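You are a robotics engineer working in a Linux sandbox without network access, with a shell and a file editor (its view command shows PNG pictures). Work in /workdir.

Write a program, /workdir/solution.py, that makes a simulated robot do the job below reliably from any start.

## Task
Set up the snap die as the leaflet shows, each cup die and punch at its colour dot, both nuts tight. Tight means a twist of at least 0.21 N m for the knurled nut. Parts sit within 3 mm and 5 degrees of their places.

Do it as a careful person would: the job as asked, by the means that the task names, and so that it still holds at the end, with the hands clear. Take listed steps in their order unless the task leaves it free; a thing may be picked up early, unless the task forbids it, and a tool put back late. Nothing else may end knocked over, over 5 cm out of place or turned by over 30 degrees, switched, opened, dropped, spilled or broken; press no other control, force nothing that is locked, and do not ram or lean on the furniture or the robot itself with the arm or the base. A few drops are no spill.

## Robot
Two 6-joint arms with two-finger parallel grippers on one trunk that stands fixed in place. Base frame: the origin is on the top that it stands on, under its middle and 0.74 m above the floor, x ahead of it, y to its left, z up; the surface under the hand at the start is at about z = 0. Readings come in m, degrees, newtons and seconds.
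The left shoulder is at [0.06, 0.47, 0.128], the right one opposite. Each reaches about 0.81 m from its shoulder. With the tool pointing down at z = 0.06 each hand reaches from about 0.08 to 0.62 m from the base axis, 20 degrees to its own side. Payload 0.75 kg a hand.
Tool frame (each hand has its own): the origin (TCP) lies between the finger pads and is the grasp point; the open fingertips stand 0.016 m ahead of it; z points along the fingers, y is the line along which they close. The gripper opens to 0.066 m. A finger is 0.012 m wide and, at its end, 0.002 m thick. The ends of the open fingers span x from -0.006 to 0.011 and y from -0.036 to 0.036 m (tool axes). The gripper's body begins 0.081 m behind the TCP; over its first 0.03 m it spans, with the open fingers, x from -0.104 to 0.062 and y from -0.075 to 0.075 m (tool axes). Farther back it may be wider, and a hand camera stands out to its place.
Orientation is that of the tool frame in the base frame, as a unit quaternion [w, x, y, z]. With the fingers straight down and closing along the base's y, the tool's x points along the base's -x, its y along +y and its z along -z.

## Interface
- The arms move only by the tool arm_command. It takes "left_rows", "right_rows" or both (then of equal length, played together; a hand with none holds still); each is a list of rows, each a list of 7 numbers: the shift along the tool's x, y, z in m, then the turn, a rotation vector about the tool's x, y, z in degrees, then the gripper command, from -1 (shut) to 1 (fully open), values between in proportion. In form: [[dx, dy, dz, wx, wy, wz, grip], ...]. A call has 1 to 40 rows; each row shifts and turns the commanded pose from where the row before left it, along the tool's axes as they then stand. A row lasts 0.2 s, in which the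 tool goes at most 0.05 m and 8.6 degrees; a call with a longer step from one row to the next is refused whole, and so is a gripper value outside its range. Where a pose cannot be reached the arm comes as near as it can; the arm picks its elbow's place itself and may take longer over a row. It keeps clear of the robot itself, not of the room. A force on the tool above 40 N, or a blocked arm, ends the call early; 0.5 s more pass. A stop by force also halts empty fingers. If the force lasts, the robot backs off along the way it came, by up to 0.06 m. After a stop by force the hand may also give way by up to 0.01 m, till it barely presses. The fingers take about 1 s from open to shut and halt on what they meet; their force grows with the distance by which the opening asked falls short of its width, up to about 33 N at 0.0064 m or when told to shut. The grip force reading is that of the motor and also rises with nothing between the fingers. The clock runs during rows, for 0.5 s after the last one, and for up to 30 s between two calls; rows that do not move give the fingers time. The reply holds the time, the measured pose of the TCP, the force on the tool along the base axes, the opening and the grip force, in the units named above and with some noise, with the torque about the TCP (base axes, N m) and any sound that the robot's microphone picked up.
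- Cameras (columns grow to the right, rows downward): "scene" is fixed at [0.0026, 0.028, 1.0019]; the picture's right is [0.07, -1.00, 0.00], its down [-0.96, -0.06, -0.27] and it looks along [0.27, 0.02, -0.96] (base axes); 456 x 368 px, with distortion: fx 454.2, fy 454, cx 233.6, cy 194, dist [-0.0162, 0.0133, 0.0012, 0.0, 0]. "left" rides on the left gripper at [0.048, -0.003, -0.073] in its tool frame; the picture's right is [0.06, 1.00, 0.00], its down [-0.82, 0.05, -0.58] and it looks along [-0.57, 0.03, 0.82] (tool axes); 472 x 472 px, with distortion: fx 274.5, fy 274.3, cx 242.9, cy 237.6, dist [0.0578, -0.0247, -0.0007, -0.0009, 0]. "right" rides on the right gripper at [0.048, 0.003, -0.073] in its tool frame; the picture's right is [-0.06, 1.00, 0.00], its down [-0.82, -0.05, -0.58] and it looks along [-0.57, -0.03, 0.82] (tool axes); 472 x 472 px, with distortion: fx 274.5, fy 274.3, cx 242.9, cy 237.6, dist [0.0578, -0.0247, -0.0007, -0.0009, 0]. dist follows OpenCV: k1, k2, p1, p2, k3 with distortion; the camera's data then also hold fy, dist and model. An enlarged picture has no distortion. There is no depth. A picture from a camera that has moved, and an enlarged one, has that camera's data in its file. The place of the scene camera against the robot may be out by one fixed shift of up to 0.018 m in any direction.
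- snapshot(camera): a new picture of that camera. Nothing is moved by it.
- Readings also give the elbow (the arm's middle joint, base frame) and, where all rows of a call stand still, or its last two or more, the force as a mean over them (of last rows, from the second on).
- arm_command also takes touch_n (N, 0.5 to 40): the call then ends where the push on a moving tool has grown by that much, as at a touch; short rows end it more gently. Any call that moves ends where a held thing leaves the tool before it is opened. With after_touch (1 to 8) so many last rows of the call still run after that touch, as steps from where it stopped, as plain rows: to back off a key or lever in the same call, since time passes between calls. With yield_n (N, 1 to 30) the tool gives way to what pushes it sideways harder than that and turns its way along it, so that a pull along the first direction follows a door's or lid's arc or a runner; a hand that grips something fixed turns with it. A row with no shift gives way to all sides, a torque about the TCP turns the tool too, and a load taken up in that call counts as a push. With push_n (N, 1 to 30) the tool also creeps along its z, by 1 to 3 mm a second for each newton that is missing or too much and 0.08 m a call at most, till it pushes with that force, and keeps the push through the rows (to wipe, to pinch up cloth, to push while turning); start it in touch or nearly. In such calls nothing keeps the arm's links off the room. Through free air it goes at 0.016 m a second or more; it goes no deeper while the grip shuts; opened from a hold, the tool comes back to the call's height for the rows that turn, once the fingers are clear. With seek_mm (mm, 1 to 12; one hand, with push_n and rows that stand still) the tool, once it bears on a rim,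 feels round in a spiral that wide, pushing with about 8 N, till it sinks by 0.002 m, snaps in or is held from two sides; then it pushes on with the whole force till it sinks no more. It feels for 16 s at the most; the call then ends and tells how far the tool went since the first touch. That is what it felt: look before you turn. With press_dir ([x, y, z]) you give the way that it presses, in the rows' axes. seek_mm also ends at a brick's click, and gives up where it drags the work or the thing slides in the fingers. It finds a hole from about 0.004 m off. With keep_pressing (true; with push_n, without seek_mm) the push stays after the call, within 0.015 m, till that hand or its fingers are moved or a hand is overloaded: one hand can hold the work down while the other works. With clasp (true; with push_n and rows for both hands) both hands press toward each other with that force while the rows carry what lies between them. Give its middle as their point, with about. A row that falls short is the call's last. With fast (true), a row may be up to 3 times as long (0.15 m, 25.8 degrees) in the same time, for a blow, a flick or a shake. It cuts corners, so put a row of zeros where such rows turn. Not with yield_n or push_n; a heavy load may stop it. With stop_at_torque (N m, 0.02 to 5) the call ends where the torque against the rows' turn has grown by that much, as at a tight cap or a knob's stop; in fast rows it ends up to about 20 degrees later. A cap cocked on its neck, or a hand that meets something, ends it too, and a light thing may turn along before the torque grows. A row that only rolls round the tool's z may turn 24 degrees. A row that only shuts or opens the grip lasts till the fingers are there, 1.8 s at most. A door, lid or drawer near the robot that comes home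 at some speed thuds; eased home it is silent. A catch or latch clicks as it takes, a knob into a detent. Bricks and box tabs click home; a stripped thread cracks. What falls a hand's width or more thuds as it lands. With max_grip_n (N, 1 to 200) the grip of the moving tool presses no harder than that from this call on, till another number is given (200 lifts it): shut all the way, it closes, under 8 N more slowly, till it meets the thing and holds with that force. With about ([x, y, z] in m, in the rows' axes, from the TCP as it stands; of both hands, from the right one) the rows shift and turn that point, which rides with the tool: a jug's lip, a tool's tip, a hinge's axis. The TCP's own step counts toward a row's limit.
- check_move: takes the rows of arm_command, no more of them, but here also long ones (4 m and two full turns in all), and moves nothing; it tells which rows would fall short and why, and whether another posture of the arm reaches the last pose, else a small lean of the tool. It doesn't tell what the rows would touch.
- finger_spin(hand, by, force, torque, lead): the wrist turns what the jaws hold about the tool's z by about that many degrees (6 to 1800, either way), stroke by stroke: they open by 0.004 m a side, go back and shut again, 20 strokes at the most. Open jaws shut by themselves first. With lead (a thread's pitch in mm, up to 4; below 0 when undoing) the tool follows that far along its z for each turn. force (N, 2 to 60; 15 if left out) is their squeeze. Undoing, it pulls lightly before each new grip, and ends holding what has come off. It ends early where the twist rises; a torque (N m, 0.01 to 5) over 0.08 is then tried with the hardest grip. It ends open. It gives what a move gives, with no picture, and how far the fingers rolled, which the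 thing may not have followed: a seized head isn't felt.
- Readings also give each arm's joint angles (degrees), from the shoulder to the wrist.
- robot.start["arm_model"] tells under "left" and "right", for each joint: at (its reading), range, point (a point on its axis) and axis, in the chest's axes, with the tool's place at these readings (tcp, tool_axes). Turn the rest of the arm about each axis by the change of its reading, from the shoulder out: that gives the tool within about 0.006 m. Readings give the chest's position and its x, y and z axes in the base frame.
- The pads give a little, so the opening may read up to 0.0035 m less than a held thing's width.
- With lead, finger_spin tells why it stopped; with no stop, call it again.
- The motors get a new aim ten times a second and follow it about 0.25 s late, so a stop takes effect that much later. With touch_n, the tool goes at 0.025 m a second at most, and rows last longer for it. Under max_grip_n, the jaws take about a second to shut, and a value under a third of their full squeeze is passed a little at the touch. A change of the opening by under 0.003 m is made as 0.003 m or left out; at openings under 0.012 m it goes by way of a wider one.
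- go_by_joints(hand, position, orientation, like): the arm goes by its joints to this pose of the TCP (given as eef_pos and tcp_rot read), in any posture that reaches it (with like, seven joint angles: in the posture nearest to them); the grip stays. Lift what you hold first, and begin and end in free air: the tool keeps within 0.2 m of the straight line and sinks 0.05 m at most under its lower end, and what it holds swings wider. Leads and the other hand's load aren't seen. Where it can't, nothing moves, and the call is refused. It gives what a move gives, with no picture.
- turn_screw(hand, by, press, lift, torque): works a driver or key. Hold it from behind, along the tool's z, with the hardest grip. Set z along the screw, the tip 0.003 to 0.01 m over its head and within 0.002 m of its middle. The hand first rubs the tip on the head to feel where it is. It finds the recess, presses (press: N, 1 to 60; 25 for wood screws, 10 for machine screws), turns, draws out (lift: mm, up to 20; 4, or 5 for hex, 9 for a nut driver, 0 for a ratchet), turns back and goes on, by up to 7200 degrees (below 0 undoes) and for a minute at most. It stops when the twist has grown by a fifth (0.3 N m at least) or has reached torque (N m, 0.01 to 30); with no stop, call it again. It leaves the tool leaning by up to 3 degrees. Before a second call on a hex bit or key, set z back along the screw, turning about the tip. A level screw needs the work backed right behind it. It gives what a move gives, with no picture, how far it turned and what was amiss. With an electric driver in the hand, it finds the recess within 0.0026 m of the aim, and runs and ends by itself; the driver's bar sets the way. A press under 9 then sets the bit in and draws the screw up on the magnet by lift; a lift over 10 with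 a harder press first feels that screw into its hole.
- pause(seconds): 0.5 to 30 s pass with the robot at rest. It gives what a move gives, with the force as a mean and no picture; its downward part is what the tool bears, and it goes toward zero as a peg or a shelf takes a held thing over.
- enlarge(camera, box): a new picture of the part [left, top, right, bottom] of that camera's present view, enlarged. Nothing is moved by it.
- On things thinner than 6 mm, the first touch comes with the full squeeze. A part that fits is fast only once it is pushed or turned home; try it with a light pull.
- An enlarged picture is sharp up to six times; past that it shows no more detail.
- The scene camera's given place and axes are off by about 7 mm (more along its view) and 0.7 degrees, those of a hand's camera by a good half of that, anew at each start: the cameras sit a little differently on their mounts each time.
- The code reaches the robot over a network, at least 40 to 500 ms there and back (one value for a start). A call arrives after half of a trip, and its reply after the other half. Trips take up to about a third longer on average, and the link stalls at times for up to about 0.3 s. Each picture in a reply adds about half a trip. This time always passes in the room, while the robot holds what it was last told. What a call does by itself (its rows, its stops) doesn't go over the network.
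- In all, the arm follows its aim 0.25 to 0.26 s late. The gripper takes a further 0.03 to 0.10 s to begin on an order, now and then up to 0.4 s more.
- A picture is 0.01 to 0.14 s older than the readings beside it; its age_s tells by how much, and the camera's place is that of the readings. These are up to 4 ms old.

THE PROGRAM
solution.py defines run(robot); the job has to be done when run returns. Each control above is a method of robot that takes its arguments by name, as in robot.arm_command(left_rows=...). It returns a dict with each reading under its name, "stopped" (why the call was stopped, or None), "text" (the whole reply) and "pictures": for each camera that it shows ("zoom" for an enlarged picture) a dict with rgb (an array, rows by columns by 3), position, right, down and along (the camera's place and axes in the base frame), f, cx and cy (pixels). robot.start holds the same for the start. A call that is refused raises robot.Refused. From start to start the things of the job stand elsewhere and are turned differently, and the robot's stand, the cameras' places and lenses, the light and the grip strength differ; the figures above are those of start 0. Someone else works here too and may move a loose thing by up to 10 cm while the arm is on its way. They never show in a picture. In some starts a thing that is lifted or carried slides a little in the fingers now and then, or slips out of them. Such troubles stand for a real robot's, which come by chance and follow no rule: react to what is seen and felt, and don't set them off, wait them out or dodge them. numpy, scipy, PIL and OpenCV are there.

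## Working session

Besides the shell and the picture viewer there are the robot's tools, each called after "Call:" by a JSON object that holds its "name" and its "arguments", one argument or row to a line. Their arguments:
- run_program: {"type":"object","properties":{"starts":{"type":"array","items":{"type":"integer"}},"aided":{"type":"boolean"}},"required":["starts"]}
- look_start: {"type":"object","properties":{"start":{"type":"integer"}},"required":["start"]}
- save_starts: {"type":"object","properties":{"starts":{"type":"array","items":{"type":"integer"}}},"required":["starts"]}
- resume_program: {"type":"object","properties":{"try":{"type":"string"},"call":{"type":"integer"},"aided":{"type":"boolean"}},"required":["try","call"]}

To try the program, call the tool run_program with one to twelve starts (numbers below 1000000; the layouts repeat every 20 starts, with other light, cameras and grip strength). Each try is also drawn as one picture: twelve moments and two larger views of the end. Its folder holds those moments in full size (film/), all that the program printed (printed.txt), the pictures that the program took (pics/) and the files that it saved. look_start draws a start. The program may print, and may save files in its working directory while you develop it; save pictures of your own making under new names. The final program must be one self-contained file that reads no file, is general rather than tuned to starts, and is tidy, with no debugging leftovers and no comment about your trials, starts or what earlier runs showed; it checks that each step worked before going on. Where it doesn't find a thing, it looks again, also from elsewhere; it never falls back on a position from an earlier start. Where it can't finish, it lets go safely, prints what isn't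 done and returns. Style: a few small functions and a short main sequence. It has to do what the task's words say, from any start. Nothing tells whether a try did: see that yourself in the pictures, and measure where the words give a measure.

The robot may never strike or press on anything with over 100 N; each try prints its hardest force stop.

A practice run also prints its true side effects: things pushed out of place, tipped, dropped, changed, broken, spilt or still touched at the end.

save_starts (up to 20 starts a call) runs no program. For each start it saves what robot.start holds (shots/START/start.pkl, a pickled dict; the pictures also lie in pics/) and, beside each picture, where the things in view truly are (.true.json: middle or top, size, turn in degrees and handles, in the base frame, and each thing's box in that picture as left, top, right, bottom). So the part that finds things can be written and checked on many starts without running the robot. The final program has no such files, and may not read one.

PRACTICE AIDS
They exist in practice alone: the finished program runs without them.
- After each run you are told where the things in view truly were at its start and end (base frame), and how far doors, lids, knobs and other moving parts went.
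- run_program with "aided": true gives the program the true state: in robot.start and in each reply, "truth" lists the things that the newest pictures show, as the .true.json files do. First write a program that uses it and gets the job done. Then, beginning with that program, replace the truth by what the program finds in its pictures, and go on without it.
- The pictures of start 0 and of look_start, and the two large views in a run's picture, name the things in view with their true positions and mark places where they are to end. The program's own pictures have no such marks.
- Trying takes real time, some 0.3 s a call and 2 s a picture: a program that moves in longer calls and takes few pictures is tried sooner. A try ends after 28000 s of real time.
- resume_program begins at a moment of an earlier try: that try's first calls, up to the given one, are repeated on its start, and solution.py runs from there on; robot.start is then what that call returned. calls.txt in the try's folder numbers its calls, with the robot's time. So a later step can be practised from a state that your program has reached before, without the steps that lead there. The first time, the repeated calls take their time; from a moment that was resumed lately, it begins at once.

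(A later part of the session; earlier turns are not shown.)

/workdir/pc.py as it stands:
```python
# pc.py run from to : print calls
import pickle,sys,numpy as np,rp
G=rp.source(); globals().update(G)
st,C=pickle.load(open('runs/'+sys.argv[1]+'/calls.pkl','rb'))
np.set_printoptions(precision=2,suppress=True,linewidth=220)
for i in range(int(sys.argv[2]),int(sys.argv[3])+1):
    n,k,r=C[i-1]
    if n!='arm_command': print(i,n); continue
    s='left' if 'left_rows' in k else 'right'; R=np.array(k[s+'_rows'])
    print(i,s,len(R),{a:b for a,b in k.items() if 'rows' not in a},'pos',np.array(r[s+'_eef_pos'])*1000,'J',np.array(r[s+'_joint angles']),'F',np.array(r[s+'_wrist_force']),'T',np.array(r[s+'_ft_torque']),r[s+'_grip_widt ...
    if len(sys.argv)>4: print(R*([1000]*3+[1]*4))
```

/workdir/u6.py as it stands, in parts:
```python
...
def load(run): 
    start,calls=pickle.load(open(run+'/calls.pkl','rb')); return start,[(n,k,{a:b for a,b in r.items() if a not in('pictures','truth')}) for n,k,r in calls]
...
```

```bash
cd /workdir; cat > lg.sh <<'E'
#!/bin/bash
# lg.sh run_start [from to] [regex]
awk -F/ -v a=${2:-0} -v b=${3:-9999} '$1>=a && $1<=b' runs/$1/log.txt | grep -v -E ' learn |  reach' | grep -E "${4:-.}" | sed 's/stopped in row \([0-9]*\) ([a-z]* hand)/row\1/g; s/; the commanded pose is now the measured one//g; s/the left tool went since the first touch//; s/the right tool went since the first touch//; s/-0\.0\b/0/g; s/\b0\.0\b/0/g' | cut -c1-${W:-140}
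E
chmod +x lg.sh; python pc.py 017_start3 384 392 r | cut -c1-250; awk -F/ '$1>=383 && $1<=392' runs/017_start3/log.txt | cut -c1-200
```

```text
384 right 13 {'stop_at_torque': 0.1} pos [ 306.7 -128.6  108.8] J [ 54.6  15.3   0.   92.9  -1.1  72.  150.9] F [2.5 4.  1.1] T [-0.03  0.15  0.05] 0.027 
[[ 0.    0.    0.    0.    0.   23.08 -0.25]
 [ 0.    0.    0.    0.    0.   23.08 -0.25]
 [ 0.    0.    0.    0.    0.   23.08 -0.25]
 [ 0.    0.    0.    0.    0.   23.08 -0.25]
 [ 0.    0.    0.    0.    0.   23.08 -0.25]
 [ 0.    0.    0.    0.    0.   23.08 -0.25]
 [ 0.    0.    0.    0.    0.   23.08 -0.25]
 [ 0.    0.    0.    0.    0.   23.08 -0.25]
 [ 0.    0.    0.    0.    0.   23.08 -0.25]
 [ 0.    0.    0.    0.    0.   23.08 -0.25]
 [ 0.    0.    0.    0.    0.   23.08 -0.25]
 [ 0.    0.    0.    0.    0.   23.08 -0.25]
 [ 0.    0.    0.    0.    0.   23.08 -0.25]]
385 right 1 {} pos [ 306.5 -129.4  108.4] J [ 54.6  15.3   0.   92.9  -1.1  72.2 151.4] F [-1.1 -0.6  0. ] T [ 0.12 -0.07  0.02] 0.0421 
[[0.   0.   0.   0.   0.   0.   0.29]]
386 right 13 {} pos [ 321.3 -136.6  108.5] J [  53.1   15.5    0.    92.7   -2.7   71.6 -147.8] F [16.6  8.5 -7.8] T [-0.17 -1.08 -0.57] 0.0418 
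[[  0.     0.     0.     0.     0.   -23.19   0.29]
 [  0.     0.     0.     0.     0.   -23.19   0.29]
 [  0.     0.     0.     0.     0.   -23.19   0.29]
 [  0.     0.     0.     0.     0.   -23.19   0.29]
 [  0.     0.     0.     0.     0.   -23.19   0.29]
 [  0.     0.     0.     0.     0.   -23.19   0.29]
 [  0.     0.     0.     0.     0.   -23.19   0.29]
 [  0.     0.     0.     0.     0.   -23.19   0.29]
 [  0.     0.     0.     0.     0.   -23.19   0.29]
 [  0.     0.     0.     0.     0.   -23.19   0.29]
 [  0.     0.     0.     0.     0.   -23.19   0.29]
 [  0.     0.     0.     0.     0.   -23.19   0.29]
 [  0.     0.     0.     0.     0.   -23.19   0.29]]
387 right 9 {} pos [ 308.5 -130.3  110.9] J [  54.3   15.     0.    92.8   -1.1   72.1 -147.6] F [0.5 0.  1.3] T [-0.09  0.13  0.03] 0.0421 
[[ 11.72   9.4  -18.84   0.37   3.33   2.98   0.29]
 [ -8.64  -9.94 -12.37   2.02  -0.9   -0.45   0.29]
 [ -2.54   2.64  21.66  -1.65  -2.12   0.19   0.29]
 [ -0.2   -0.07   1.48  -0.13  -0.06   0.01   0.29]
 [ -0.2   -0.07   1.48  -0.13  -0.06   0.01   0.29]
 [ -0.2   -0.08   1.48  -0.13  -0.06   0.01   0.29]
 [ -0.2   -0.08   1.48  -0.13  -0.06   0.01   0.29]
 [ -0.21  -0.08   1.47  -0.13  -0.06   0.01   0.29]
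 [ -0.21  -0.08   1.47  -0.13  -0.05   0.01   0.29]]
388 right 1 {} pos [ 307.3 -129.6  109.1] J [  54.5   15.1    0.    93.    -1.    71.9 -147.2] F [0.4 1.5 0.4] T [-0.04  0.01 -0.08] 0.0248 
[[ 0.    0.    0.    0.    0.    0.   -0.25]]
389 right 1 {} pos [ 306.7 -129.7  108.4] J [  54.5   15.2    0.    93.    -1.    72.  -147.2] F [-1.4 -1.2  0. ] T [ 0.14 -0.05 -0.02] 0.0389 
[[0.   0.   0.   0.   0.   0.   0.17]]
390 right 4 {} pos [ 306.  -130.6  139.1] J [  54.6   13.7    0.    89.1   -1.1   77.8 -147.2] F [ 0.  -0.8 -3.3] T [ 0.11 -0.07  0.  ] 0.0389 
[[  1.35  -2.47 -19.02   1.37   2.07   0.18   0.17]
 [  0.02   0.24 -10.06  -0.01   0.     0.03   0.17]
 [  0.02   0.24 -10.06  -0.01   0.     0.03   0.17]
 [  0.02   0.24 -10.05  -0.01   0.     0.03   0.17]]
391 right 11 {} pos [ 339.  -131.2  160.5] J [  51.    16.8    0.    80.4   -1.2   83.5 -130.1] F [-1.7 -2.6 -0.6] T [0. 0. 0.] 0.0659 
[[ -0.56   0.86  16.55  -1.3   -2.42   0.21   1.  ]
 [ 10.43   4.81 -10.83   0.36   0.17   6.91   1.  ]
 [ 10.95   3.46 -10.81   0.36   0.17   6.91   1.  ]
 [ 11.3    2.05 -10.79   0.36   0.17   6.91   1.  ]
 [ -1.83   0.63   4.67  -0.45   0.01  -0.3    1.  ]
 [ -0.07  -0.19   1.54  -0.14  -0.01   0.03   1.  ]
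 [ -0.08  -0.19   1.54  -0.14  -0.01   0.03   1.  ]
 [ -0.08  -0.19   1.54  -0.14  -0.01   0.03   1.  ]
 [ -0.08  -0.19   1.54  -0.14  -0.01   0.03   1.  ]
 [ -0.09  -0.19   1.54  -0.14  -0.01   0.03   1.  ]
 [ -0.09  -0.18   1.54  -0.14  -0.01   0.03   1.  ]]
392 snapshot
383/932   grip [0.1 -0.6 1.2] 27.70 12.70 [12.0 -6.0 3.0]
384/935 stroke 300.90 None [1.2 -1.8 2.6] 27.00 [-3.0 15.0 5.0] [2.5 4.0 1.1]
386/940   reach [-13.3 6.2 3.0 0.7 1.6 0.3] [-0.6 1.1 -0.5 0.1 0.1 0.1]
387/942   reach [-0.4 -0.1 0.5 -0.1 0.2 -0.0] [-0.6 1.1 -0.5 0.1 0.2 0.1]
390/946 TROUBLE the grip missed it on its post
390/946 == nut [-8.3 -85.7 108.7]
392/950 inspect 0.57 0.51 E(5.1 -0.5 4.9) t4:0
392/950 move right True 0.01 [-23.1 -87.4 120.9] [-0.1 0.0 -1.0] [-11.0 -86.0 116.8]
```

```bash
cd /workdir; ./lg.sh 017_start6 0 999 'TROUBLE|seek|stroke|grip|>>|== nut|seated'; ./lg.sh 017_start6 260 999 die
```

```text
63/189 seated 0.76 0.91 [0.3 0 -0.7 0.1 0.1 0] E(0 0.1 -0.5) t0:0
72/208 TROUBLE the grip missed
91/245 seated 0.78 0.92 [0.1 -0.2 0.1 0.1 -0.1 0] E(-0.2 0.4 -0.7) t0:0
113/287 seated 0.73 0.83 [0.1 -0.2 -0.2 0.1 0.2 0] E(-0.2 0.5 -0.5) t0:0
133/328 seated 0.85 0.96 [0.8 -0.2 -1.0 0.1 0.2 -0.1] E(-1.3 0.7 -0.6) t0:0
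154/373 seated 0.58 0.74 [-0.3 -0.2 0.7 0.6 -1.0 0] E(-0.4 1.2 -0.5) t0:0
179/426 seated 0.55 0.74 [0 -0.3 -0.1 0.6 0.2 0] E(0.5 -0.4 -0.2) t0:0
200/466 seated 0.79 0.57 [0.1 0.3 0 -0.3 0.2 0] E(0.3 -0.5 -0.3) t0:0
218/503 seated 0.80 0.92 [-0.1 0 1.1 0.1 0 0] E(-0.1 -0.2 -2.5) t0:0
235/539 seated 0.72 0.85 [0.1 0 1.2 0.4 0.3 0] E(-0.6 0 -1.2) t0:0
252/576 seated 0.74 0.86 [0 0 -0.3 0.3 0 0] E(-0.2 -0.4 -1.3) t0:0
252/576 == nut [-58.5 -200.7 19.4]
279/633 TROUBLE the grip missed it on its post
279/633 == nut [-8.0 84.8 107.4]
295/676 seek [-8.6 85.1 95.8] : [-0.0009, 0.0011, -0.0019] / stops so far: 1, the hardest at 40 N / row2: the force 
296/678   >> None stops so far: 1, the hardest at 40 N
297/679   >> None stops so far: 1, the hardest at 40 N
298/685   >> None stops so far: 1, the hardest at 40 N
300/688   >> None stops so far: 1, the hardest at 40 N
301/689   >> None stops so far: 1, the hardest at 40 N
302/692   >> None stops so far: 1, the hardest at 40 N
303/693   >> None stops so far: 1, the hardest at 40 N
303/693   grip [-0.3 0.2 0] 27.70 15.80 [-6.0 -10.0 3.0]
304/696   >> None stops so far: 1, the hardest at 40 N
304/696 stroke 299.30 None [-0.7 -0.5 1.2] 26.90 [15.0 2.0 3.0] [1.0 -2.1 5.6]
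305/698   >> None stops so far: 1, the hardest at 40 N
306/701   >> None stops so far: 1, the hardest at 40 N
307/702   >> None stops so far: 1, the hardest at 40 N
307/702   grip [-0.3 -0.4 2.0] 27.70 18.20 [15.0 -1.0 -4.0]
308/706   >> None stops so far: 1, the hardest at 40 N
308/706 stroke 299.93 None [-0.5 -0.4 2.6] 26.90 [8.0 -12.0 5.0] [-0.4 0.2 1.7]
309/707   >> None stops so far: 1, the hardest at 40 N
310/710   >> None stops so far: 1, the hardest at 40 N
311/712   >> None stops so far: 1, the hardest at 40 N
312/714   >> None stops so far: 1, the hardest at 40 N
312/714   grip [0.1 -0.4 0.3] 27.70 18.10 [8.0 -5.0 0]
313/717   >> None stops so far: 1, the hardest at 40 N
313/717 stroke 299.77 None [-0.7 -0.3 1.1] 26.90 [-6.0 10.0 7.0] [-0.2 -0.6 1.6]
314/718   >> None stops so far: 1, the hardest at 40 N
315/721   >> None stops so far: 1, the hardest at 40 N
316/722   >> None stops so far: 1, the hardest at 40 N
316/722   grip [-0.1 -1.3 2.1] 28.10 18.60 [8.0 -9.0 0]
317/726   >> None stops so far: 1, the hardest at 40 N
317/726 stroke 299.46 None [-0.7 -0.5 3.3] 26.90 [8.0 6.0 2.0] [-0.2 -1.8 0.2]
318/727   >> None stops so far: 1, the hardest at 40 N
319/731   >> None stops so far: 1, the hardest at 40 N
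320/733   >> None stops so far: 1, the hardest at 40 N
321/734   >> None stops so far: 1, the hardest at 40 N
321/734   grip [0 0.3 -1.3] 28.10 18.10 [12.0 0 -1.0]
322/738   >> None stops so far: 1, the hardest at 40 N
322/738 stroke 299.38 None [-1.4 0.2 -0.3] 26.90 [-20.0 -4.0 4.0] [-2.3 1.8 0.7]
323/739   >> None stops so far: 1, the hardest at 40 N
324/742   >> None stops so far: 1, the hardest at 40 N
325/743   >> None stops so far: 1, the hardest at 40 N
325/743   grip [-0.2 -1.4 2.6] 28.10 18.50 [4.0 11.0 -4.0]
326/747   >> None stops so far: 1, the hardest at 40 N
326/747 stroke 299.16 None [0.2 -0.6 3.3] 28.10 [-1.0 6.0 3.0] [0.4 -1.1 3.0]
327/748   >> None stops so far: 1, the hardest at 40 N
328/751   >> None stops so far: 1, the hardest at 40 N
329/754   >> None stops so far: 1, the hardest at 40 N
330/756   >> None stops so far: 1, the hardest at 40 N
331/757   >> None stops so far: 1, the hardest at 40 N
331/757   grip [0.1 1.1 0.3] 28.10 18.10 [7.0 14.0 3.0]
332/760   >> None stops so far: 1, the hardest at 40 N
332/760 stroke 300.04 None [-1.2 0.1 1.4] 28.10 [7.0 14.0 2.0] [0.6 -2.7 4.6]
333/762   >> None stops so far: 1, the hardest at 40 N
334/765   >> None stops so far: 1, the hardest at 40 N
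335/767   >> None stops so far: 1, the hardest at 40 N
336/770   >> None stops so far: 1, the hardest at 40 N
337/771   >> None stops so far: 1, the hardest at 40 N
337/771   grip [0 0.5 1.1] 27.30 13.20 [8.0 -3.0 5.0]
338/773   >> row7: the torque grew by the amount asked stops so far: 1, the hardest at 40 N / row7: the torque grew by the amount asked
338/773 stroke 113.06 row7: the torque grew by the amount asked [3.4 -1.6 2.3] 27.30 [20.0 14.0 -2.0] [-2.1 2.6 3.0]
339/774   >> None stops so far: 1, the hardest at 40 N
340/775   >> None stops so far: 1, the hardest at 40 N
341/778   >> None stops so far: 1, the hardest at 40 N
342/780   >> None stops so far: 1, the hardest at 40 N
343/781   >> None stops so far: 1, the hardest at 40 N
343/781   grip [-0.5 -0.3 2.3] 27.70 32.70 [24.0 1.0 -3.0]
344/783   >> row6: the torque grew by the amount asked stops so far: 1, the hardest at 40 N / row6: the torque grew by the amount asked
344/783 stroke 11.36 row6: the torque grew by the amount asked [-0.8 0 2.5] 26.50 [8.0 8.0 -17.0] [0.9 -1.0 1.8]
345/784   >> None stops so far: 1, the hardest at 40 N
346/785   >> None stops so far: 1, the hardest at 40 N
347/788   >> None stops so far: 1, the hardest at 40 N
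348/790   >> None stops so far: 1, the hardest at 40 N
349/793   >> None stops so far: 1, the hardest at 40 N
350/794   >> None stops so far: 1, the hardest at 40 N
350/794   grip [0.4 -0.6 1.1] 27.30 32.90 [-8.0 -9.0 -7.0]
351/796   >> row6: the torque grew by the amount asked stops so far: 1, the hardest at 40 N / row6: the torque grew by the amount asked
351/796 stroke 13.37 row6: the torque grew by the amount asked [0.3 -0.6 1.4] 26.90 [12.0 2.0 -8.0] [1.2 -0.2 2.1]
352/797   >> None stops so far: 1, the hardest at 40 N
353/798   >> None stops so far: 1, the hardest at 40 N
354/801   >> None stops so far: 1, the hardest at 40 N
355/801 seated 0.80 0.73 [0.3 0.3 -0.1 -0.1 0.1 0] E(-0.5 0.1 0.5) t0:0
355/801 == nut [-29.9 -250.3 18.1]
356/807   >> None stops so far: 1, the hardest at 40 N
357/811   >> None stops so far: 1, the hardest at 40 N
359/815   >> None stops so far: 1, the hardest at 40 N
361/818   >> None stops so far: 1, the hardest at 40 N
363/820   >> None stops so far: 1, the hardest at 40 N
364/822   >> None stops so far: 1, the hardest at 40 N
365/826   >> None stops so far: 1, the hardest at 40 N
367/830   >> None stops so far: 1, the hardest at 40 N
368/832   >> None stops so far: 1, the hardest at 40 N
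371/836   >> None stops so far: 1, the hardest at 40 N
372/837   >> None stops so far: 1, the hardest at 40 N
373/840   >> None stops so far: 1, the hardest at 40 N
375/843   >> None stops so far: 1, the hardest at 40 N
376/844   >> None stops so far: 1, the hardest at 40 N
377/847   >> None stops so far: 1, the hardest at 40 N
378/848   >> None stops so far: 1, the hardest at 40 N
379/849   >> None stops so far: 1, the hardest at 40 N
380/851   >> None stops so far: 1, the hardest at 40 N
380/851 TROUBLE the grip missed it on its post
380/851 == nut [-9.5 -85.6 108.5]
381/855   >> None stops so far: 1, the hardest at 40 N
383/858   >> None stops so far: 1, the hardest at 40 N
385/861   >> None stops so far: 1, the hardest at 40 N
387/864   >> None stops so far: 1, the hardest at 40 N
388/865   >> None stops so far: 1, the hardest at 40 N
389/869   >> None stops so far: 1, the hardest at 40 N
391/872   >> None stops so far: 1, the hardest at 40 N
392/874   >> None stops so far: 1, the hardest at 40 N
395/878   >> None stops so far: 1, the hardest at 40 N
396/879   >> None stops so far: 1, the hardest at 40 N
397/885   >> None stops so far: 1, the hardest at 40 N
399/888   >> None stops so far: 1, the hardest at 40 N
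400/889   >> None stops so far: 1, the hardest at 40 N
401/892   >> None stops so far: 1, the hardest at 40 N
402/894   >> None stops so far: 1, the hardest at 40 N
403/895   >> None stops so far: 1, the hardest at 40 N
403/895   grip [0.1 0.4 -0.7] 26.90 14.80 [12.0 -3.0 2.0]
404/899   >> None stops so far: 1, the hardest at 40 N
404/899 stroke 299.88 None [0.4 0.1 0.4] 26.90 [-7.0 12.0 3.0] [1.6 0.5 4.6]
405/900   >> None stops so far: 1, the hardest at 40 N
406/903   >> None stops so far: 1, the hardest at 40 N
407/906   >> None stops so far: 1, the hardest at 40 N
408/907   >> None stops so far: 1, the hardest at 40 N
408/907   grip [0.6 0.3 1.2] 27.70 18.10 [11.0 -9.0 1.0]
409/910   >> None stops so far: 1, the hardest at 40 N
409/910 stroke 300.53 None [0.4 0 2.1] 26.90 [14.0 4.0 3.0] [0.1 -1.2 0.7]
410/912   >> None stops so far: 1, the hardest at 40 N
411/915   >> None stops so far: 1, the hardest at 40 N
412/917   >> None stops so far: 1, the hardest at 40 N
413/918   >> None stops so far: 1, the hardest at 40 N
413/918   grip [1.0 0.7 0.3] 27.70 18.00 [-2.0 -3.0 1.0]
414/922   >> None stops so far: 1, the hardest at 40 N
414/922 stroke 300.12 None [0.5 0.6 1.6] 26.90 [-10.0 6.0 8.0] [1.3 0.8 2.3]
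415/923   >> None stops so far: 1, the hardest at 40 N
416/926   >> None stops so far: 1, the hardest at 40 N
417/929   >> None stops so far: 1, the hardest at 40 N
418/930   >> None stops so far: 1, the hardest at 40 N
418/930   grip [0.5 0.1 1.0] 27.70 18.50 [15.0 -2.0 1.0]
419/934   >> None stops so far: 1, the hardest at 40 N
419/934 stroke 300.75 None [0.4 -0.1 2.0] 26.90 [-12.0 21.0 2.0] [1.5 -0.4 2.8]
420/935   >> None stops so far: 1, the hardest at 40 N
421/938   >> None stops so far: 1, the hardest at 40 N
422/940   >> None stops so far: 1, the hardest at 40 N
423/942   >> None stops so far: 1, the hardest at 40 N
423/942   grip [1.0 0.6 1.0] 28.10 18.80 [-7.0 10.0 3.0]
424/945   >> None stops so far: 1, the hardest at 40 N
424/945 stroke 300.20 None [0.5 0.8 1.9] 28.10 [-5.0 5.0 6.0] [1.4 1.2 3.0]
425/946   >> None stops so far: 1, the hardest at 40 N
426/949   >> None stops so far: 1, the hardest at 40 N
427/952   >> None stops so far: 1, the hardest at 40 N
428/953   >> None stops so far: 1, the hardest at 40 N
428/953   grip [-0.3 -0.1 0.7] 28.10 18.20 [14.0 -6.0 1.0]
429/956   >> None stops so far: 1, the hardest at 40 N
429/956 stroke 300.53 None [0.3 -0.3 1.8] 28.10 [-4.0 20.0 -1.0] [2.1 1.4 -0.3]
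430/958   >> None stops so far: 1, the hardest at 40 N
431/961   >> None stops so far: 1, the hardest at 40 N
432/963   >> None stops so far: 1, the hardest at 40 N
433/965   >> None stops so far: 1, the hardest at 40 N
433/965   grip [0.7 0.2 2.2] 26.90 15.00 [-12.0 10.0 3.0]
434/968   >> None stops so far: 1, the hardest at 40 N
434/968 stroke 300.42 None [0.5 0.5 3.1] 26.90 [-6.0 13.0 1.0] [1.9 2.0 2.0]
435/969   >> None stops so far: 1, the hardest at 40 N
436/972   >> None stops so far: 1, the hardest at 40 N
437/975   >> None stops so far: 1, the hardest at 40 N
438/976   >> None stops so far: 1, the hardest at 40 N
438/976   grip [0.3 0.5 1.6] 27.70 18.20 [17.0 -11.0 -2.0]
439/978   >> row8: the torque grew by the amount asked stops so far: 1, the hardest at 40 N / row8: the torque grew by the amount asked
439/978 stroke 137.07 row8: the torque grew by the amount asked [1.1 1.3 2.6] 27.30 [-10.0 4.0 -15.0] [-0.6 1.4 0.9]
440/979   >> None stops so far: 1, the hardest at 40 N
441/980   >> None stops so far: 1, the hardest at 40 N
442/983   >> None stops so far: 1, the hardest at 40 N
443/985   >> None stops so far: 1, the hardest at 40 N
444/988   >> None stops so far: 1, the hardest at 40 N
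445/990   >> None stops so far: 1, the hardest at 40 N
445/990   grip [0.7 -0.3 2.3] 26.90 32.70 [-12.0 14.0 -3.0]
446/991   >> row4: the torque grew by the amount asked stops so far: 1, the hardest at 40 N / row4: the torque grew by the amount asked
446/991 stroke 5.78 row4: the torque grew by the amount asked [0.6 -0.3 2.4] 26.50 [-9.0 7.0 -13.0] [0.6 2.5 3.5]
447/992   >> None stops so far: 1, the hardest at 40 N
448/993   >> None stops so far: 1, the hardest at 40 N
449/994   >> None stops so far: 1, the hardest at 40 N
449/994   grip [0.7 0 2.8] 26.90 33.20 [-5.0 5.0 -6.0]
450/996   >> row4: the torque grew by the amount asked stops so far: 1, the hardest at 40 N / row4: the torque grew by the amount asked
450/996 stroke 6.95 row4: the torque grew by the amount asked [0.5 0 2.8] 26.90 [-9.0 7.0 -8.0] [0.9 2.3 4.0]
451/997   >> None stops so far: 1, the hardest at 40 N
452/998   >> None stops so far: 1, the hardest at 40 N
453/1001   >> None stops so far: 1, the hardest at 40 N
454/1001 seated 0.74 0.70 [0 0.2 -0.2 -0.3 0 0] E(0 0.1 0) t0:0
455/1006   >> None stops so far: 1, the hardest at 40 N
262/600 die 0.64 46.31 [0.7 -0.9 1.0 0 0 0.4]
264/603 die 0.63 37.45 [0.5 -0.4 -1.8 0 0 0.3]
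267/609 die 0.66 38.88 [0.5 -0.3 -1.9 0 0 0.4]
273/624 die 0.74 191.18 [0.1 0.3 -0.2 0 0 0.1]
289/651 die 0.62 45.94 [-0.1 -0.8 0.9 0 0 0.1]
291/654 die 0.65 44.13 [0.1 -0.7 0.4 0 0 0.3]
293/657 die 0.63 36.79 [0.3 -0.6 0.2 0 0 0.4]
299/685 die 0.69 168.37 [-1.5 -0.2 0.2 0.1 0 -0.4]
355/801 die 0.76 84.22 [-2.0 0 0.5 0 0 -0.4]
366/826 die 0.77 127.34 [-1.1 -0.9 0.1 0 0 -0.4]
369/832 die 0.77 89.63 [-1.2 -0.6 0.3 0 0 -0.4]
374/840 die 0.67 88.96 [-1.0 -0.6 -0.5 0 0 -0.5]
390/869 die 0.63 112.62 [-5.6 -1.8 -0.1 0 0 -2.7]
393/874 die 0.56 68.11 [-5.5 -1.6 0 0 0 -2.5]
398/885 die 0.73 107.90 [-4.6 -1.4 0.2 0 0 -2.7]
454/1001 die 0.71 266.56 [-4.8 -1.4 0 0 0 -2.8]
```

```bash
cd /workdir; sed -i "s/grep -v -E ' learn |  reach'/grep -v -E ' learn |  reach|>> None stops so far: [0-9]*, the hardest at [0-9]* N\$'/" lg.sh
cat > th.py <<'E'
# th.py run name [from to]: truth history (changes only), relative to the bolster's start
import sys,pickle,numpy as np
start,calls=pickle.load(open(f'runs/{sys.argv[1]}/calls.pkl','rb'))
def T(r):
    t=r.get('truth'); return (t['things'] if isinstance(t,dict) else t) or []
B=[np.array(t['centre'])*[1000,1000,0] for t in T(start) if t['name']=='die bolster'][0]
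seen=[]; a,b=(int(sys.argv[3]),int(sys.argv[4])) if len(sys.argv)>3 else (0,9999)
for i,(n,k,r) in enumerate(calls):
    if not r['pictures']: continue
    out=[]
    for t in T(r):
        if sys.argv[2] in t['name']:
            c=np.array(t['centre'])*1000-B; key=np.r_[c,t['tilt']/2,t['yaw']/1.2 if 'bolster' in t['name'] else 0]
            if not any(abs(key-s).max()<1.5 for s in seen[-8:]):
                seen.append(key); out.append('(%.0f %.0f %.0f t%d y%d)'%(*c,t['tilt'],t['yaw']))
    if out and a<=i+1<=b: print(i+1,*out,end=' | ')
print()
E
for s in 3 6 2 0; do echo S$s; python th.py 017_start$s 'cup die' 90 999; python th.py 017_start$s 'bolster'; done
```

```text
S3
94 (-8 1 62 t1 y166) | 96 (-8 0 49 t1 y166) | 101 (-8 0 33 t0 y167) | 349 (-10 36 38 t23 y-76) (-3 -2 43 t8 y133) (-8 -35 33 t0 y-45) | 392 (-14 32 33 t0 y-82) (-22 -2 39 t42 y122) (-20 -35 36 t13 y-51) | 415 (-21 -36 33 t0 y-51) | 
3 (0 0 57 t0 y-90) | 392 (-10 -3 57 t0 y-96) | 
S6
91 (-8 34 33 t0 y-70) | 103 (-9 2 63 t0 y-48) | 105 (-9 0 47 t0 y-48) | 108 (-8 0 49 t0 y-48) | 113 (-8 0 33 t0 y-47) | 299 (-5 0 38 t39 y18) (-10 -34 33 t0 y-13) | 382 (-11 33 33 t0 y-79) (-8 -1 38 t39 y16) (-15 -35 33 t0 y-18) | 
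3 (0 0 57 t0 y-90) | 382 (-5 -1 57 t0 y-93) | 
S2
90 (-6 3 54 t0 y-114) | 92 (-8 0 49 t0 y-114) | 97 (-8 0 33 t0 y-114) | 244 (8 23 41 t90 y80) (5 -6 33 t1 y-131) (-8 -29 38 t39 y12) | 282 (3 -6 35 t2 y160) | 284 (3 -6 37 t1 y160) | 286 (9 -34 44 t180 y-43) (-13 -31 39 t40 y17) | 
3 (0 0 57 t0 y-90) | 
S0
94 (-7 1 58 t1 y-37) | 99 (-9 -1 47 t1 y-37) | 105 (-9 -1 34 t6 y-35) | 129 (-12 29 39 t17 y151) (-27 -3 41 t90 y-93) (-12 -39 38 t23 y166) | 231 (-12 -40 39 t27 y161) | 290 (-12 -41 39 t30 y167) | 397 (-10 31 33 t0 y167) | 484 (-12 -41 39 t33 y168) | 
3 (0 0 57 t0 y-90) | 62 (-2 -1 57 t0 y-89) | 129 (-2 -3 57 t0 y-89) | 
```

```bash
cd /workdir; cat > th2.py <<'E'
# th2.py run : for each cup hole, state per picture
import sys,pickle,numpy as np
start,calls=pickle.load(open(f'runs/{sys.argv[1]}/calls.pkl','rb'))
def T(r):
    t=r.get('truth'); return (t['things'] if isinstance(t,dict) else t) or []
B=[np.array(t['centre'])*[1000,1000,0] for t in T(start) if t['name']=='die bolster'][0]
last=None
for i,(n,k,r) in enumerate(calls):
    if not r['pictures'] or i<int(sys.argv[2]): continue
    s=''
    for t in sorted(T(r),key=lambda t:-t['centre'][1]):
        if t['name']=='cup die':
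            c=np.array(t['centre'])*1000-B
            if abs(c[1])<70: s+='%s%s '%('L' if c[1]>17 else 'R' if c[1]<-17 else 'M','.' if c[2]<34.5 and t['tilt']<3 else '!')
    if s: print(i+1,s.replace(' ',''),end=' | ')
print()
E
for s in 3 6 2 0; do echo S$s; python th2.py 017_start$s 95 | cut -c1-900; ./lg.sh 017_start$s 95 400 '==' | cut -d' ' -f1,3,4 | tr '\n' ' '; echo; done
```

```text
S3
96 L.M!R. | 101 L.M.R. | 104 L.M.R. | 106 L.M.R. | 109 L.M.R. | 115 L.M.R. | 117 L.M.R. | 122 L.M.R. | 125 L.M.R. | 127 L.M.R. | 133 L.M.R. | 139 L.M.R. | 142 L.M.R. | 147 L.M.R. | 150 L.M.R. | 152 L.M.R. | 158 L.M.R. | 167 L.M.R. | 170 L.M.R. | 172 L.M.R. | 178 L.M.R. | 181 L.M.R. | 186 L.M.R. | 188 L.M.R. | 197 L.M.R. | 200 L.M.R. | 202 L.M.R. | 209 L.M.R. | 211 L.M.R. | 213 L.M.R. | 218 L.M.R. | 221 L.M.R. | 223 L.M.R. | 229 L.M.R. | 231 L.M.R. | 236 L.M.R. | 238 L.M.R. | 240 L.M.R. | 247 L.M.R. | 249 L.M.R. | 254 L.M.R. | 256 L.M.R. | 258 L.M.R. | 264 L.M.R. | 269 L.M.R. | 274 L.M.R. | 276 L.M.R. | 278 L.M.R. | 286 L.M.R. | 291 L.M.R. | 297 L.M.R. | 349 L!M!R. | 352 L!M!R. | 354 L!M!R. | 360 L!M!R. | 363 L!M!R. | 368 L!M!R. | 392 L.M!R! | 394 L.M!R! | 400 L.M!R! | 402 L.M!R! | 404 L.M!R! | 406 L.M!R! | 408 L.M!R! | 415 L.M!R. | 417 L.M!R. | 419 L.M!R. | 421 L.M!R. | 423 L.M!R. | 425 
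101/276 edge guide 104/284 edge guide 122/325 spring [137.2 167/449 spring [-0.4 197/515 punch plate 218/556 yellow punch 236/599 green punch 254/640 red punch 274/687 nut [-96.4 349/855 nut [-82.0 390/946 nut [-8.3 
S6
96 L.R. | 103 L.M!R. | 105 L.M!R. | 108 L.M!R. | 113 L.M.R. | 117 L.M.R. | 119 L.M.R. | 125 L.M.R. | 128 L.M.R. | 133 L.M.R. | 137 L.M.R. | 139 L.M.R. | 147 L.M.R. | 149 L.M.R. | 154 L.M.R. | 158 L.M.R. | 161 L.M.R. | 168 L.M.R. | 170 L.M.R. | 174 L.M.R. | 179 L.M.R. | 182 L.M.R. | 184 L.M.R. | 190 L.M.R. | 192 L.M.R. | 195 L.M.R. | 200 L.M.R. | 202 L.M.R. | 204 L.M.R. | 210 L.M.R. | 213 L.M.R. | 218 L.M.R. | 220 L.M.R. | 222 L.M.R. | 228 L.M.R. | 230 L.M.R. | 235 L.M.R. | 237 L.M.R. | 239 L.M.R. | 245 L.M.R. | 247 L.M.R. | 252 L.M.R. | 254 L.M.R. | 256 L.M.R. | 262 L.M.R. | 264 L.M.R. | 267 L.M.R. | 273 L.M.R. | 281 L.M.R. | 283 L.M.R. | 289 L.M.R. | 291 L.M.R. | 293 L.M.R. | 299 L.M!R. | 355 L.M!R. | 358 L.M!R. | 360 L.M!R. | 366 L.M!R. | 369 L.M!R. | 374 L.M!R. | 382 L.M!R. | 384 L.M!R. | 390 L.M!R. | 393 L.M!R. | 398 L.M!R. | 454 L.M!R. | 
113/287 edge guide 133/328 spring [158.2 154/373 spring [63.5 179/426 punch plate 200/466 yellow punch 218/503 green punch 235/539 red punch 252/576 nut [-58.5 279/633 nut [-8.0 355/801 nut [-29.9 380/851 nut [-9.5 
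S2
97 L.M.R. | 100 L.M.R. | 102 L.M.R. | 108 L.M.R. | 112 L.M.R. | 117 L.M.R. | 120 L.M.R. | 122 L.M.R. | 128 L.M.R. | 133 L.M.R. | 137 L.M.R. | 141 L.M.R. | 149 L.M.R. | 151 L.M.R. | 154 L.M.R. | 156 L.M.R. | 158 L.M.R. | 160 L.M.R. | 162 L.M.R. | 165 L.M.R. | 167 L.M.R. | 174 L.M.R. | 176 L.M.R. | 181 L.M.R. | 185 L.M.R. | 187 L.M.R. | 197 L.M.R. | 206 L.M.R. | 208 L.M.R. | 215 L.M.R. | 217 L.M.R. | 221 L.M.R. | 226 L.M.R. | 229 L.M.R. | 231 L.M.R. | 237 L.M.R. | 239 L.M.R. | 244 L!M.R! | 246 L!M.R! | 248 L!M.R! | 255 L!M.R! | 258 L!M.R! | 262 L!M.R! | 265 L!M.R! | 272 L!M.R! | 275 L!M.R! | 277 L!M.R! | 282 L!M!R! | 284 L!M!R! | 286 L!R!R! | 292 L!R!R! | 295 L!R!R! | 300 L!R!R! | 303 L!R!R! | 306 L!R!R! | 313 L!R!R! | 318 L!R!R! | 324 L!R!R! | 436 L!R!R! | 438 L!R!R! | 444 L!R!R! | 446 L!R!R! | 448 L!R!R! | 451 L!R!R! | 453 L!R!R! | 456 L!R!R! | 458 L!R!R! | 464 L!R!R! | 466 L!R!R! | 468 
97/290 edge guide 117/335 spring [16.6 151/414 spring [17.5 162/445 spring [-7.7 181/491 punch plate 204/558 punch plate 226/602 yellow punch 244/647 green punch 282/733 red punch 300/777 nut [-86.9 
S0
99 L.M!R. | 105 L.M!R. | 109 L.M!R. | 112 L.M!R. | 121 L.M!R. | 124 L.M!R. | 129 L!M!R! | 132 L!M!R! | 134 L!M!R! | 141 L!M!R! | 146 L!M!R! | 150 L!M!R! | 156 L!M!R! | 163 L!M!R! | 165 L!M!R! | 167 L!M!R! | 169 L!M!R! | 171 L!M!R! | 178 L!M!R! | 183 L!M!R! | 189 L!M!R! | 195 L!M!R! | 206 L!M!R! | 208 L!M!R! | 210 L!M!R! | 212 L!M!R! | 214 L!M!R! | 216 L!M!R! | 219 L!M!R! | 223 L!M!R! | 231 L!M!R! | 237 L!M!R! | 243 L!M!R! | 249 L!M!R! | 258 L!M!R! | 260 L!M!R! | 262 L!M!R! | 265 L!M!R! | 267 L!M!R! | 269 L!M!R! | 272 L!M!R! | 275 L!M!R! | 284 L!M!R! | 290 L!M!R! | 295 L!M!R! | 297 L!M!R! | 299 L!M!R! | 301 L!M!R! | 303 L!M!R! | 309 L!M!R! | 312 L!M!R! | 317 L!M!R! | 321 L!M!R! | 323 L!M!R!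 | 331 L!M!R! | 333 L!M!R! | 335 L!M!R! | 340 L!M!R! | 343 L!M!R! | 345 L!M!R! | 352 L!M!R! | 355 L!M!R! | 360 L!M!R! | 362 L!M!R! | 364 L!M!R! | 370 L!M!R! | 373 L!M!R! | 378 L!M!R! | 380 L!M!R! | 382 
105/314 edge guide 129/381 spring [-40.2 163/458 spring [-42.3 167/467 spring [-10.5 216/594 spring [-34.4 269/752 spring [5.1 299/856 spring [-9.3 317/893 punch plate 340/942 yellow punch 360/989 green punch 378/1028 red punch 397/1071 nut [-29.5 
```

```bash
cd /workdir; cat pc.py; python pc.py 017_start0 123 129 | cut -c1-200;  python pc.py 017_start0 125 127 r | cut -c1-200; ./lg.sh 017_start2 226 244; cat sh.py
```

```text
# pc.py run from to : print calls
import pickle,sys,numpy as np,rp
G=rp.source(); globals().update(G)
st,C=pickle.load(open('runs/'+sys.argv[1]+'/calls.pkl','rb'))
np.set_printoptions(precision=2,suppress=True,linewidth=220)
for i in range(int(sys.argv[2]),int(sys.argv[3])+1):
    n,k,r=C[i-1]
    if n!='arm_command': print(i,n); continue
    s='left' if 'left_rows' in k else 'right'; R=np.array(k[s+'_rows'])
    print(i,s,len(R),{a:b for a,b in k.items() if 'rows' not in a},'pos',np.array(r[s+'_eef_pos'])*1000,'J',np.array(r[s+'_joint angles']),'F',np.array(r[s+'_wrist_force']),'T',np.array(r[s+'_ft_torque']),r[s+'_grip_width'],other_text(r)[:330])
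    if len(sys.argv)>4: print(R*([1000]*3+[1]*4))
123 left 9 {} pos [342.3  48.1  69.4] J [ 57.2  33.4   0.   71.5  -2.6  74.4 -34.2] F [ 0.5 -0.8  0.9] T [0.11 0.04 0.03] 0.0135 
124 snapshot
125 left 4 {'touch_n': 8} pos [342.5  47.2  55.8] J [ 57.1  34.1   0.   72.9  -2.3  71.9 -34. ] F [ 3.3 -3.6  1.3] T [0.06 0.08 0.01] 0.0135 
126 left 1 {} pos [341.6  48.3  53.6] J [ 57.1  34.1   0.   73.3  -2.3  71.7 -34.3] F [ 0.3 -0.7  1.5] T [ 0.04 -0.01  0.  ] 0.0243 
127 left 4 {} pos [342.   50.   86.8] J [ 56.9  32.1   0.   70.3  -2.1  76.7 -34.6] F [ 0.1  1.4 -2.6] T [-0.08 -0.1  -0.02] 0.0243 
128 left 10 {} pos [341.8  86.5 101.9] J [ 54.4  25.2   0.   78.8  -1.7  75.2 -37.3] F [-0.5  0.7  1.6] T [0.07 0.04 0.  ] 0.0243 
129 snapshot
125 left 4 {'touch_n': 8} pos [342.5  47.2  55.8] J [ 57.1  34.1   0.   72.9  -2.3  71.9 -34. ] F [ 3.3 -3.6  1.3] T [0.06 0.08 0.01] 0.0135 
[[ 0.19 -0.15  3.81  0.05 -0.02  0.16 -1.  ]
 [-0.11 -0.2   4.1   0.01 -0.01  0.04 -1.  ]
 [-0.11 -0.2   4.1   0.01 -0.01  0.04 -1.  ]
 [-0.11 -0.2   4.09  0.01 -0.01  0.04 -1.  ]]
126 left 1 {} pos [341.6  48.3  53.6] J [ 57.1  34.1   0.   73.3  -2.3  71.7 -34.3] F [ 0.3 -0.7  1.5] T [ 0.04 -0.01  0.  ] 0.0243 
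[[ 0.    0.    0.    0.    0.    0.   -0.27]]
127 left 4 {} pos [342.   50.   86.8] J [ 56.9  32.1   0.   70.3  -2.1  76.7 -34.6] F [ 0.1  1.4 -2.6] T [-0.08 -0.1  -0.02] 0.0243 
[[ -3.33   3.56 -28.33  -1.6   -2.54  -0.21  -0.27]
 [  0.28   0.43 -10.02  -0.02   0.02  -0.1   -0.27]
 [  0.29   0.43 -10.01  -0.02   0.02  -0.1   -0.27]
 [  0.29   0.44 -10.01  -0.02   0.02  -0.1   -0.27]]
226/602 die 0.64 77.35 [0.3 0.7 0.7 0 0 0]
226/602 seated 0.80 0.67 [-0.4 -0.2 -3.1 -2.1 -0.4 -0.1] E(0.3 0.7 4.7) t0:3
226/602 == yellow punch [100.8 -187.1 53.2]
229/615 inspect 0.77 0.71 E(0.7 0.1 0) t0:0
229/615 move right True 0.63 [101.9 -186.2 63.9] [-0.1 0 -1.0] [-7.0 2.0 113.6]
231/621 track 0.76 E(0.6 -0.2 0.2) t0:0
233/626 grasp [-0.8 -0.9 -2.0 0 -0.2 0.3]
235/629 lifted 20.60 [9.9 0 56.1]
237/634 inhand 0.71 30.49 [-0.2 -0.1 -0.4 0.8 -0.8 0]
237/634 die 0.52 40.70 [-0.3 0.4 -0.3 0 0 0.1]
237/634 lineup [-2.8 -1.0 -10.2 0.1 1.0 0.5] E(0.1 0.4 -1.0) t1:1
239/638 inhand 0.68 28.38 [-0.2 -0.1 -0.5 0.7 -0.6 0]
239/638 die 0.57 47.30 [-0.5 0.6 -0.8 0 0 0.1]
239/638 lineup [-0.2 0.3 -1.8 0 0.1 0.2] E(-0.3 0.2 -1.0) t0:0
240/641 lower False [-8.2 0.2 58.2] [1.0 2.3 1.7]
244/647 die 0.54 77.43 [0 0.9 -1.1 0 0 0]
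244/647 seated 0.66 0.77 [-0.1 0.2 -2.8 -0.6 -0.3 0] E(0 0.9 1.9) t0:3
244/647 == green punch [44.5 -250.3 56.3]
# sh.py folder regex [cols] [size] : montage of dev shots
import sys,glob,re,cv2,numpy as np
F=[f for d in sys.argv[1].split(',') for f in sorted(glob.glob(d+'/s0*.jpg')+glob.glob(d+'/s1*.jpg')) if re.search(sys.argv[2],f.split('/')[-1])]; c=int(sys.argv[3]) if len(sys.argv)>3 else 6; z=int(sys.argv[4]) if len(sys.argv)>4 else 300
I=[cv2.resize(cv2.imread(f),(z,z),interpolation=cv2.INTER_AREA) for f in F]
while len(I)%c: I.append(I[0]*0)
cv2.imwrite('/workdir/v/a.png',np.vstack([np.hstack(I[i:i+c]) for i in range(0,len(I),c)])); print(len(F))
```

```bash
cd /workdir; sed -n 120,130p runs/017_start0/calls.txt | cut -c1-150; python - <<'E'
import pickle
st,C=pickle.load(open('runs/017_start0/calls.pkl','rb'))
calls=[(n,k) for n,k,r in C[124:128]]
src='''
import numpy as np
CALLS=%r
def show(robot,tag):
    r=robot.snapshot(camera='left'); T=r['truth']; T=T['things'] if isinstance(T,dict) else T
    print(tag,r.get('time_s'),[(t['name'][:5],[round(v*1000) for v in t['centre']],t['tilt']) for t in T if t['name'] in('cup die','edge guide','die bolster')])
def run(robot):
    show(robot,'start')
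    for n,k in CALLS:
        r=getattr(robot,n)(**k); print(r['left_eef_pos'],r['left_wrist_force'],[l for l in r['text'].split(chr(10)) if not l.startswith(('left_','right_','time','chest'))])
        show(robot,'after')
        robot.pause(seconds=.5); show(robot,'later')
'''%calls
open('solution.py','w').write(src)
E
```

```text
120 367.4 s arm_command
121 367.6 s snapshot
122 370.5 s arm_command
123 373.1 s arm_command
124 373.3 s snapshot
125 375.2 s arm_command
126 376.4 s arm_command
127 378.0 s arm_command
128 380.7 s arm_command
129 381.0 s snapshot
130 383.8 s arm_command
```

Call:
{"name": "resume_program", "arguments": {
  "try": "017_start0",
  "call": 124,
  "aided": true
}}

```text
start 0: the program ran to its end; ended at 389 s after 17 calls; force stops 0; side effects: none; picture: runs/018_start0/film.png
truly, at the start (base frame, m): cup die middle [0.196, 0.284, 0.022], turned 152.0 degrees; snap punch middle [0.438, -0.299, 0.034], turned -167.0 degrees; cup die middle [0.192, 0.234, 0.022], turned -62.0 degrees; snap punch middle [0.464, -0.149, 0.034], turned 179.0 degrees; cup die middle [0.219, 0.358, 0.022], turned 162.0 degrees; snap punch middle [0.33, -0.186, 0.034], turned 68.0 degrees; die spring middle [0.273, 0.184, 0.032], turned 10.0 degrees; die spring middle [0.359, 0.191, 0.032], turned -164.0 degrees; edge guide middle [0.165, -0.066, 0.013], turned -61.0 degrees; punch plate middle [0.417, 0.151, 0.023], turned 82.0 degrees; knurled nut middle [0.285, -0.125, 0.016], turned -90.0 degrees; knurled nut middle [0.251, -0.219, 0.016], turned -54.0 degrees; die bolster middle [0.315, 0.055, 0.057], turned -90.0 degrees; snap die kit board middle [0.345, 0.055, 0.025], turned -90.0 degrees; snap die leaflet middle [0.612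, 0.055, 0.133], turned -90.0 degrees
truly, at the end (base frame, m): cup die middle [0.305, 0.093, 0.038], turned 142.0 degrees; snap punch middle [0.438, -0.299, 0.034], turned -167.0 degrees; cup die middle [0.305, 0.051, 0.039], turned -93.0 degrees; snap punch middle [0.464, -0.149, 0.034], turned 179.0 degrees; cup die middle [0.31, 0.018, 0.039], turned 162.0 degrees; snap punch middle [0.33, -0.186, 0.034], turned 68.0 degrees; die spring middle [0.273, 0.184, 0.032], turned 10.0 degrees; die spring middle [0.359, 0.191, 0.032], turned -164.0 degrees; edge guide middle [0.342, 0.055, 0.038], turned -90.0 degrees; punch plate middle [0.417, 0.151, 0.023], turned 82.0 degrees; knurled nut middle [0.285, -0.125, 0.016], turned -90.0 degrees; knurled nut middle [0.251, -0.219, 0.016], turned -54.0 degrees; die bolster middle [0.313, 0.055, 0.057], turned -90.0 degrees; snap die kit board middle [0.345, 0.054, 0.025], turned -90.0 degrees; orange t-shirt middle [0.351, -0.468, 0.038], its own corners (two of the hem, then the upper outer ends) [[0.359, -0.548, 0.006], [0.347, -0.477, 0.005], [0.449, -0.419, 0.005], [0.275, -0.523, 0.005]], the middle of its top edge [0.375, -0.381, 0.012], 20% lying open; pressing basket middle [0.36, -0.472, 0.05], turned 0.0 degrees
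start None [('cup d', [305, 88, 33], 0), ('cup d', [306, 54, 34], 6), ('cup d', [306, 20, 33], 0), ('edge ', [341, 55, 56], 0), ('die b', [313, 54, 57], 0)]
[0.3424, 0.049, 0.053] [1.4, -1.3, -0.1] ["left joints allow a turn about the tool's z of: [140.0, -210.0]"]
after None [('cup d', [305, 93, 38], 39), ('cup d', [305, 51, 39], 28), ('cup d', [310, 18, 39], 40), ('edge ', [342, 55, 40], 0), ('die b', [313, 55, 57], 0)]
later None [('cup d', [305, 93, 38], 39), ('cup d', [305, 51, 39], 28), ('cup d', [310, 18, 39], 40), ('edge ', [342, 55, 39], 0), ('die b', [313, 55, 57], 0)]
[0.3418, 0.0488, 0.052] [-0.6, 1.7, 1.0] ["left joints allow a turn about the tool's z of: [140.0, -210.0]"]
after None [('cup d', [305, 93, 38], 39), ('cup d', [305, 51, 39], 28), ('cup d', [310, 18, 39], 40), ('edge ', [342, 55, 38], 0), ('die b', [313, 55, 57], 0)]
later None [('cup d', [305, 93, 38], 39), ('cup d', [305, 51, 39], 28), ('cup d', [310, 18, 39], 40), ('edge ', [342, 55, 38], 0), ('die b', [313, 55, 57], 0)]
[0.3426, 0.0504, 0.0866] [-0.3, -0.4, -2.8] ["left joints allow a turn about the tool's z of: [140.0, -210.0]"]
after None [('cup d', [305, 93, 38], 39), ('cup d', [305, 51, 39], 28), ('cup d', [310, 18, 39], 40), ('edge ', [342, 55, 38], 0), ('die b', [313, 55, 57], 0)]
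later None [('cup d', [305, 93, 38], 39), ('cup d', [305, 51, 39], 28), ('cup d', [310, 18, 39], 40), ('edge ', [342, 55, 38], 0), ('die b', [313, 55, 57], 0)]
[0.3421, 0.0868, 0.1009] [-1.1, 0.7, 0.5] ["left joints allow a turn about the tool's z of: [130.0, -210.0]"]
after None [('cup d', [305, 93, 38], 39), ('cup d', [305, 51, 39], 28), ('cup d', [310, 18, 39], 40), ('edge ', [342, 55, 38], 0), ('die b', [313, 55, 57], 0)]
later None [('cup d', [305, 93, 38], 39), ('cup d', [305, 51, 39], 28), ('cup d', [310, 18, 39], 40), ('edge ', [342, 55, 38], 0), ('die b', [313, 55, 57], 0)]
```

```bash
cd /workdir; cat > solution.py <<'E'
import numpy as np
def show(robot,tag):
    r=robot.snapshot(camera='left'); T=r['truth']; T=T['things'] if isinstance(T,dict) else T
    print(tag,*['%s%s t%d'%(t['name'][0],[round(v*1000) for v in t['centre']],t['tilt']) for t in T if t['name'] in('cup die','edge guide','die bolster')])
def run(robot):
    show(robot,'start')
    for i in range(11):
        r=robot.arm_command(left_rows=[[-.00004,-.00007,.0015,0,0,0,-1]]); 
        show(robot,str((r['left_eef_pos'][2],r['left_wrist_force'])))
E
```

```text
(no output)
```

Call:
{"name": "resume_program", "arguments": {
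  "try": "017_start0",
  "call": 124,
  "aided": true
}}

```text
start 0: the program ran to its end; ended at 388 s after 23 calls; force stops 0; side effects: die guide is still touched; picture: runs/019_start0/film.png
truly, at the start (base frame, m): cup die middle [0.196, 0.284, 0.022], turned 152.0 degrees; snap punch middle [0.438, -0.299, 0.034], turned -167.0 degrees; cup die middle [0.192, 0.234, 0.022], turned -62.0 degrees; snap punch middle [0.464, -0.149, 0.034], turned 179.0 degrees; cup die middle [0.219, 0.358, 0.022], turned 162.0 degrees; snap punch middle [0.33, -0.186, 0.034], turned 68.0 degrees; die spring middle [0.273, 0.184, 0.032], turned 10.0 degrees; die spring middle [0.359, 0.191, 0.032], turned -164.0 degrees; edge guide middle [0.165, -0.066, 0.013], turned -61.0 degrees; punch plate middle [0.417, 0.151, 0.023], turned 82.0 degrees; knurled nut middle [0.285, -0.125, 0.016], turned -90.0 degrees; knurled nut middle [0.251, -0.219, 0.016], turned -54.0 degrees; die bolster middle [0.315, 0.055, 0.057], turned -90.0 degrees; snap die kit board middle [0.345, 0.055, 0.025], turned -90.0 degrees; snap die leaflet middle [0.612, 0.055, 0.133], turned -90.0 degrees
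truly, at the end (base frame, m): cup die middle [0.236, 0.133, 0.019], turned -92.0 degrees; snap punch middle [0.438, -0.299, 0.034], turned -167.0 degrees; cup die middle [-0.065, -0.333, 0.01], turned 91.0 degrees; snap punch middle [0.464, -0.149, 0.034], turned 179.0 degrees; cup die middle [0.317, 0.023, 0.039], turned 121.0 degrees; snap punch middle [0.33, -0.186, 0.034], turned 68.0 degrees; die spring middle [0.273, 0.184, 0.032], turned 10.0 degrees; edge guide middle [0.343, 0.055, 0.049], turned -90.0 degrees; punch plate middle [0.417, 0.151, 0.023], turned 82.0 degrees; knurled nut middle [0.285, -0.125, 0.016], turned -90.0 degrees; knurled nut middle [0.251, -0.219, 0.016], turned -54.0 degrees; die bolster middle [0.321, 0.06, 0.057], turned -89.0 degrees; snap die kit board middle [0.345, 0.055, 0.025], turned -90.0 degrees; orange t-shirt middle [0.351, -0.468, 0.038], its own corners (two of the hem, then the upper outer ends) [[0.359, -0.548, 0.006], [0.347, -0.477, 0.005], [0.449, -0.419, 0.005], [0.275, -0.523, 0.005]], the middle of its top edge [0.375, -0.381, 0.012], 20% lying open; snap die leaflet middle [0.612, 0.055, 0.133], turned -90.0 degrees; pressing basket middle [0.36, -0.472, 0.05], turned 0.0 degrees
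start c[305, 88, 33] t0 c[306, 54, 34] t6 c[306, 20, 33] t0 e[341, 55, 56] t0 d[313, 54, 57] t0
(0.0678, [-0.1, -1.1, 0.2]) c[305, 88, 33] t0 c[306, 54, 34] t6 c[306, 20, 33] t0 e[342, 55, 54] t0 d[313, 54, 57] t0
(0.0665, [-0.1, -0.6, -0.1]) c[305, 88, 33] t0 c[306, 54, 34] t6 c[306, 20, 33] t0 e[341, 54, 52] t0 d[313, 54, 57] t0
(0.0644, [0.2, -1.5, 0.3]) c[305, 88, 33] t0 c[306, 54, 34] t6 c[306, 20, 33] t0 e[341, 55, 51] t0 d[313, 54, 57] t0
(0.0635, [0.1, -1.2, 0.5]) c[305, 88, 33] t0 c[306, 54, 34] t6 c[306, 20, 33] t0 e[341, 54, 50] t0 d[313, 54, 57] t0
(0.0613, [0.5, -1.4, 4.8]) c[287, 106, 49] t95 c[319, 66, 33] t3 c[316, 22, 40] t49 e[343, 56, 49] t0 d[318, 60, 57] t0
(0.0608, [2.4, -1.0, 3.6]) c[236, 133, 19] t90 c[95, -80, 40] t117 c[317, 23, 39] t38 e[343, 56, 49] t0 d[321, 60, 57] t0
(0.0608, [2.0, -1.1, 11.6]) c[236, 133, 19] t90 c[-67, -248, 10] t90 c[317, 23, 39] t38 e[343, 56, 49] t0 d[321, 60, 57] t0
(0.0608, [0.1, -0.4, 11.6]) c[236, 133, 19] t90 c[-65, -326, 10] t90 c[317, 23, 39] t38 e[343, 56, 49] t0 d[321, 60, 57] t0
(0.0608, [0.9, 1.1, 14.4]) c[236, 133, 19] t90 c[-65, -333, 10] t90 c[317, 23, 39] t38 e[343, 56, 49] t0 d[321, 60, 57] t0
(0.0607, [-1.1, 2.9, 12.9]) c[236, 133, 19] t90 c[-65, -333, 10] t90 c[317, 23, 39] t38 e[343, 56, 49] t0 d[321, 60, 57] t0
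(0.0607, [-0.8, 2.3, 15.4]) c[236, 133, 19] t90 c[-65, -333, 10] t90 c[317, 23, 39] t38 e[343, 55, 49] t0 d[321, 60, 57] t0
```

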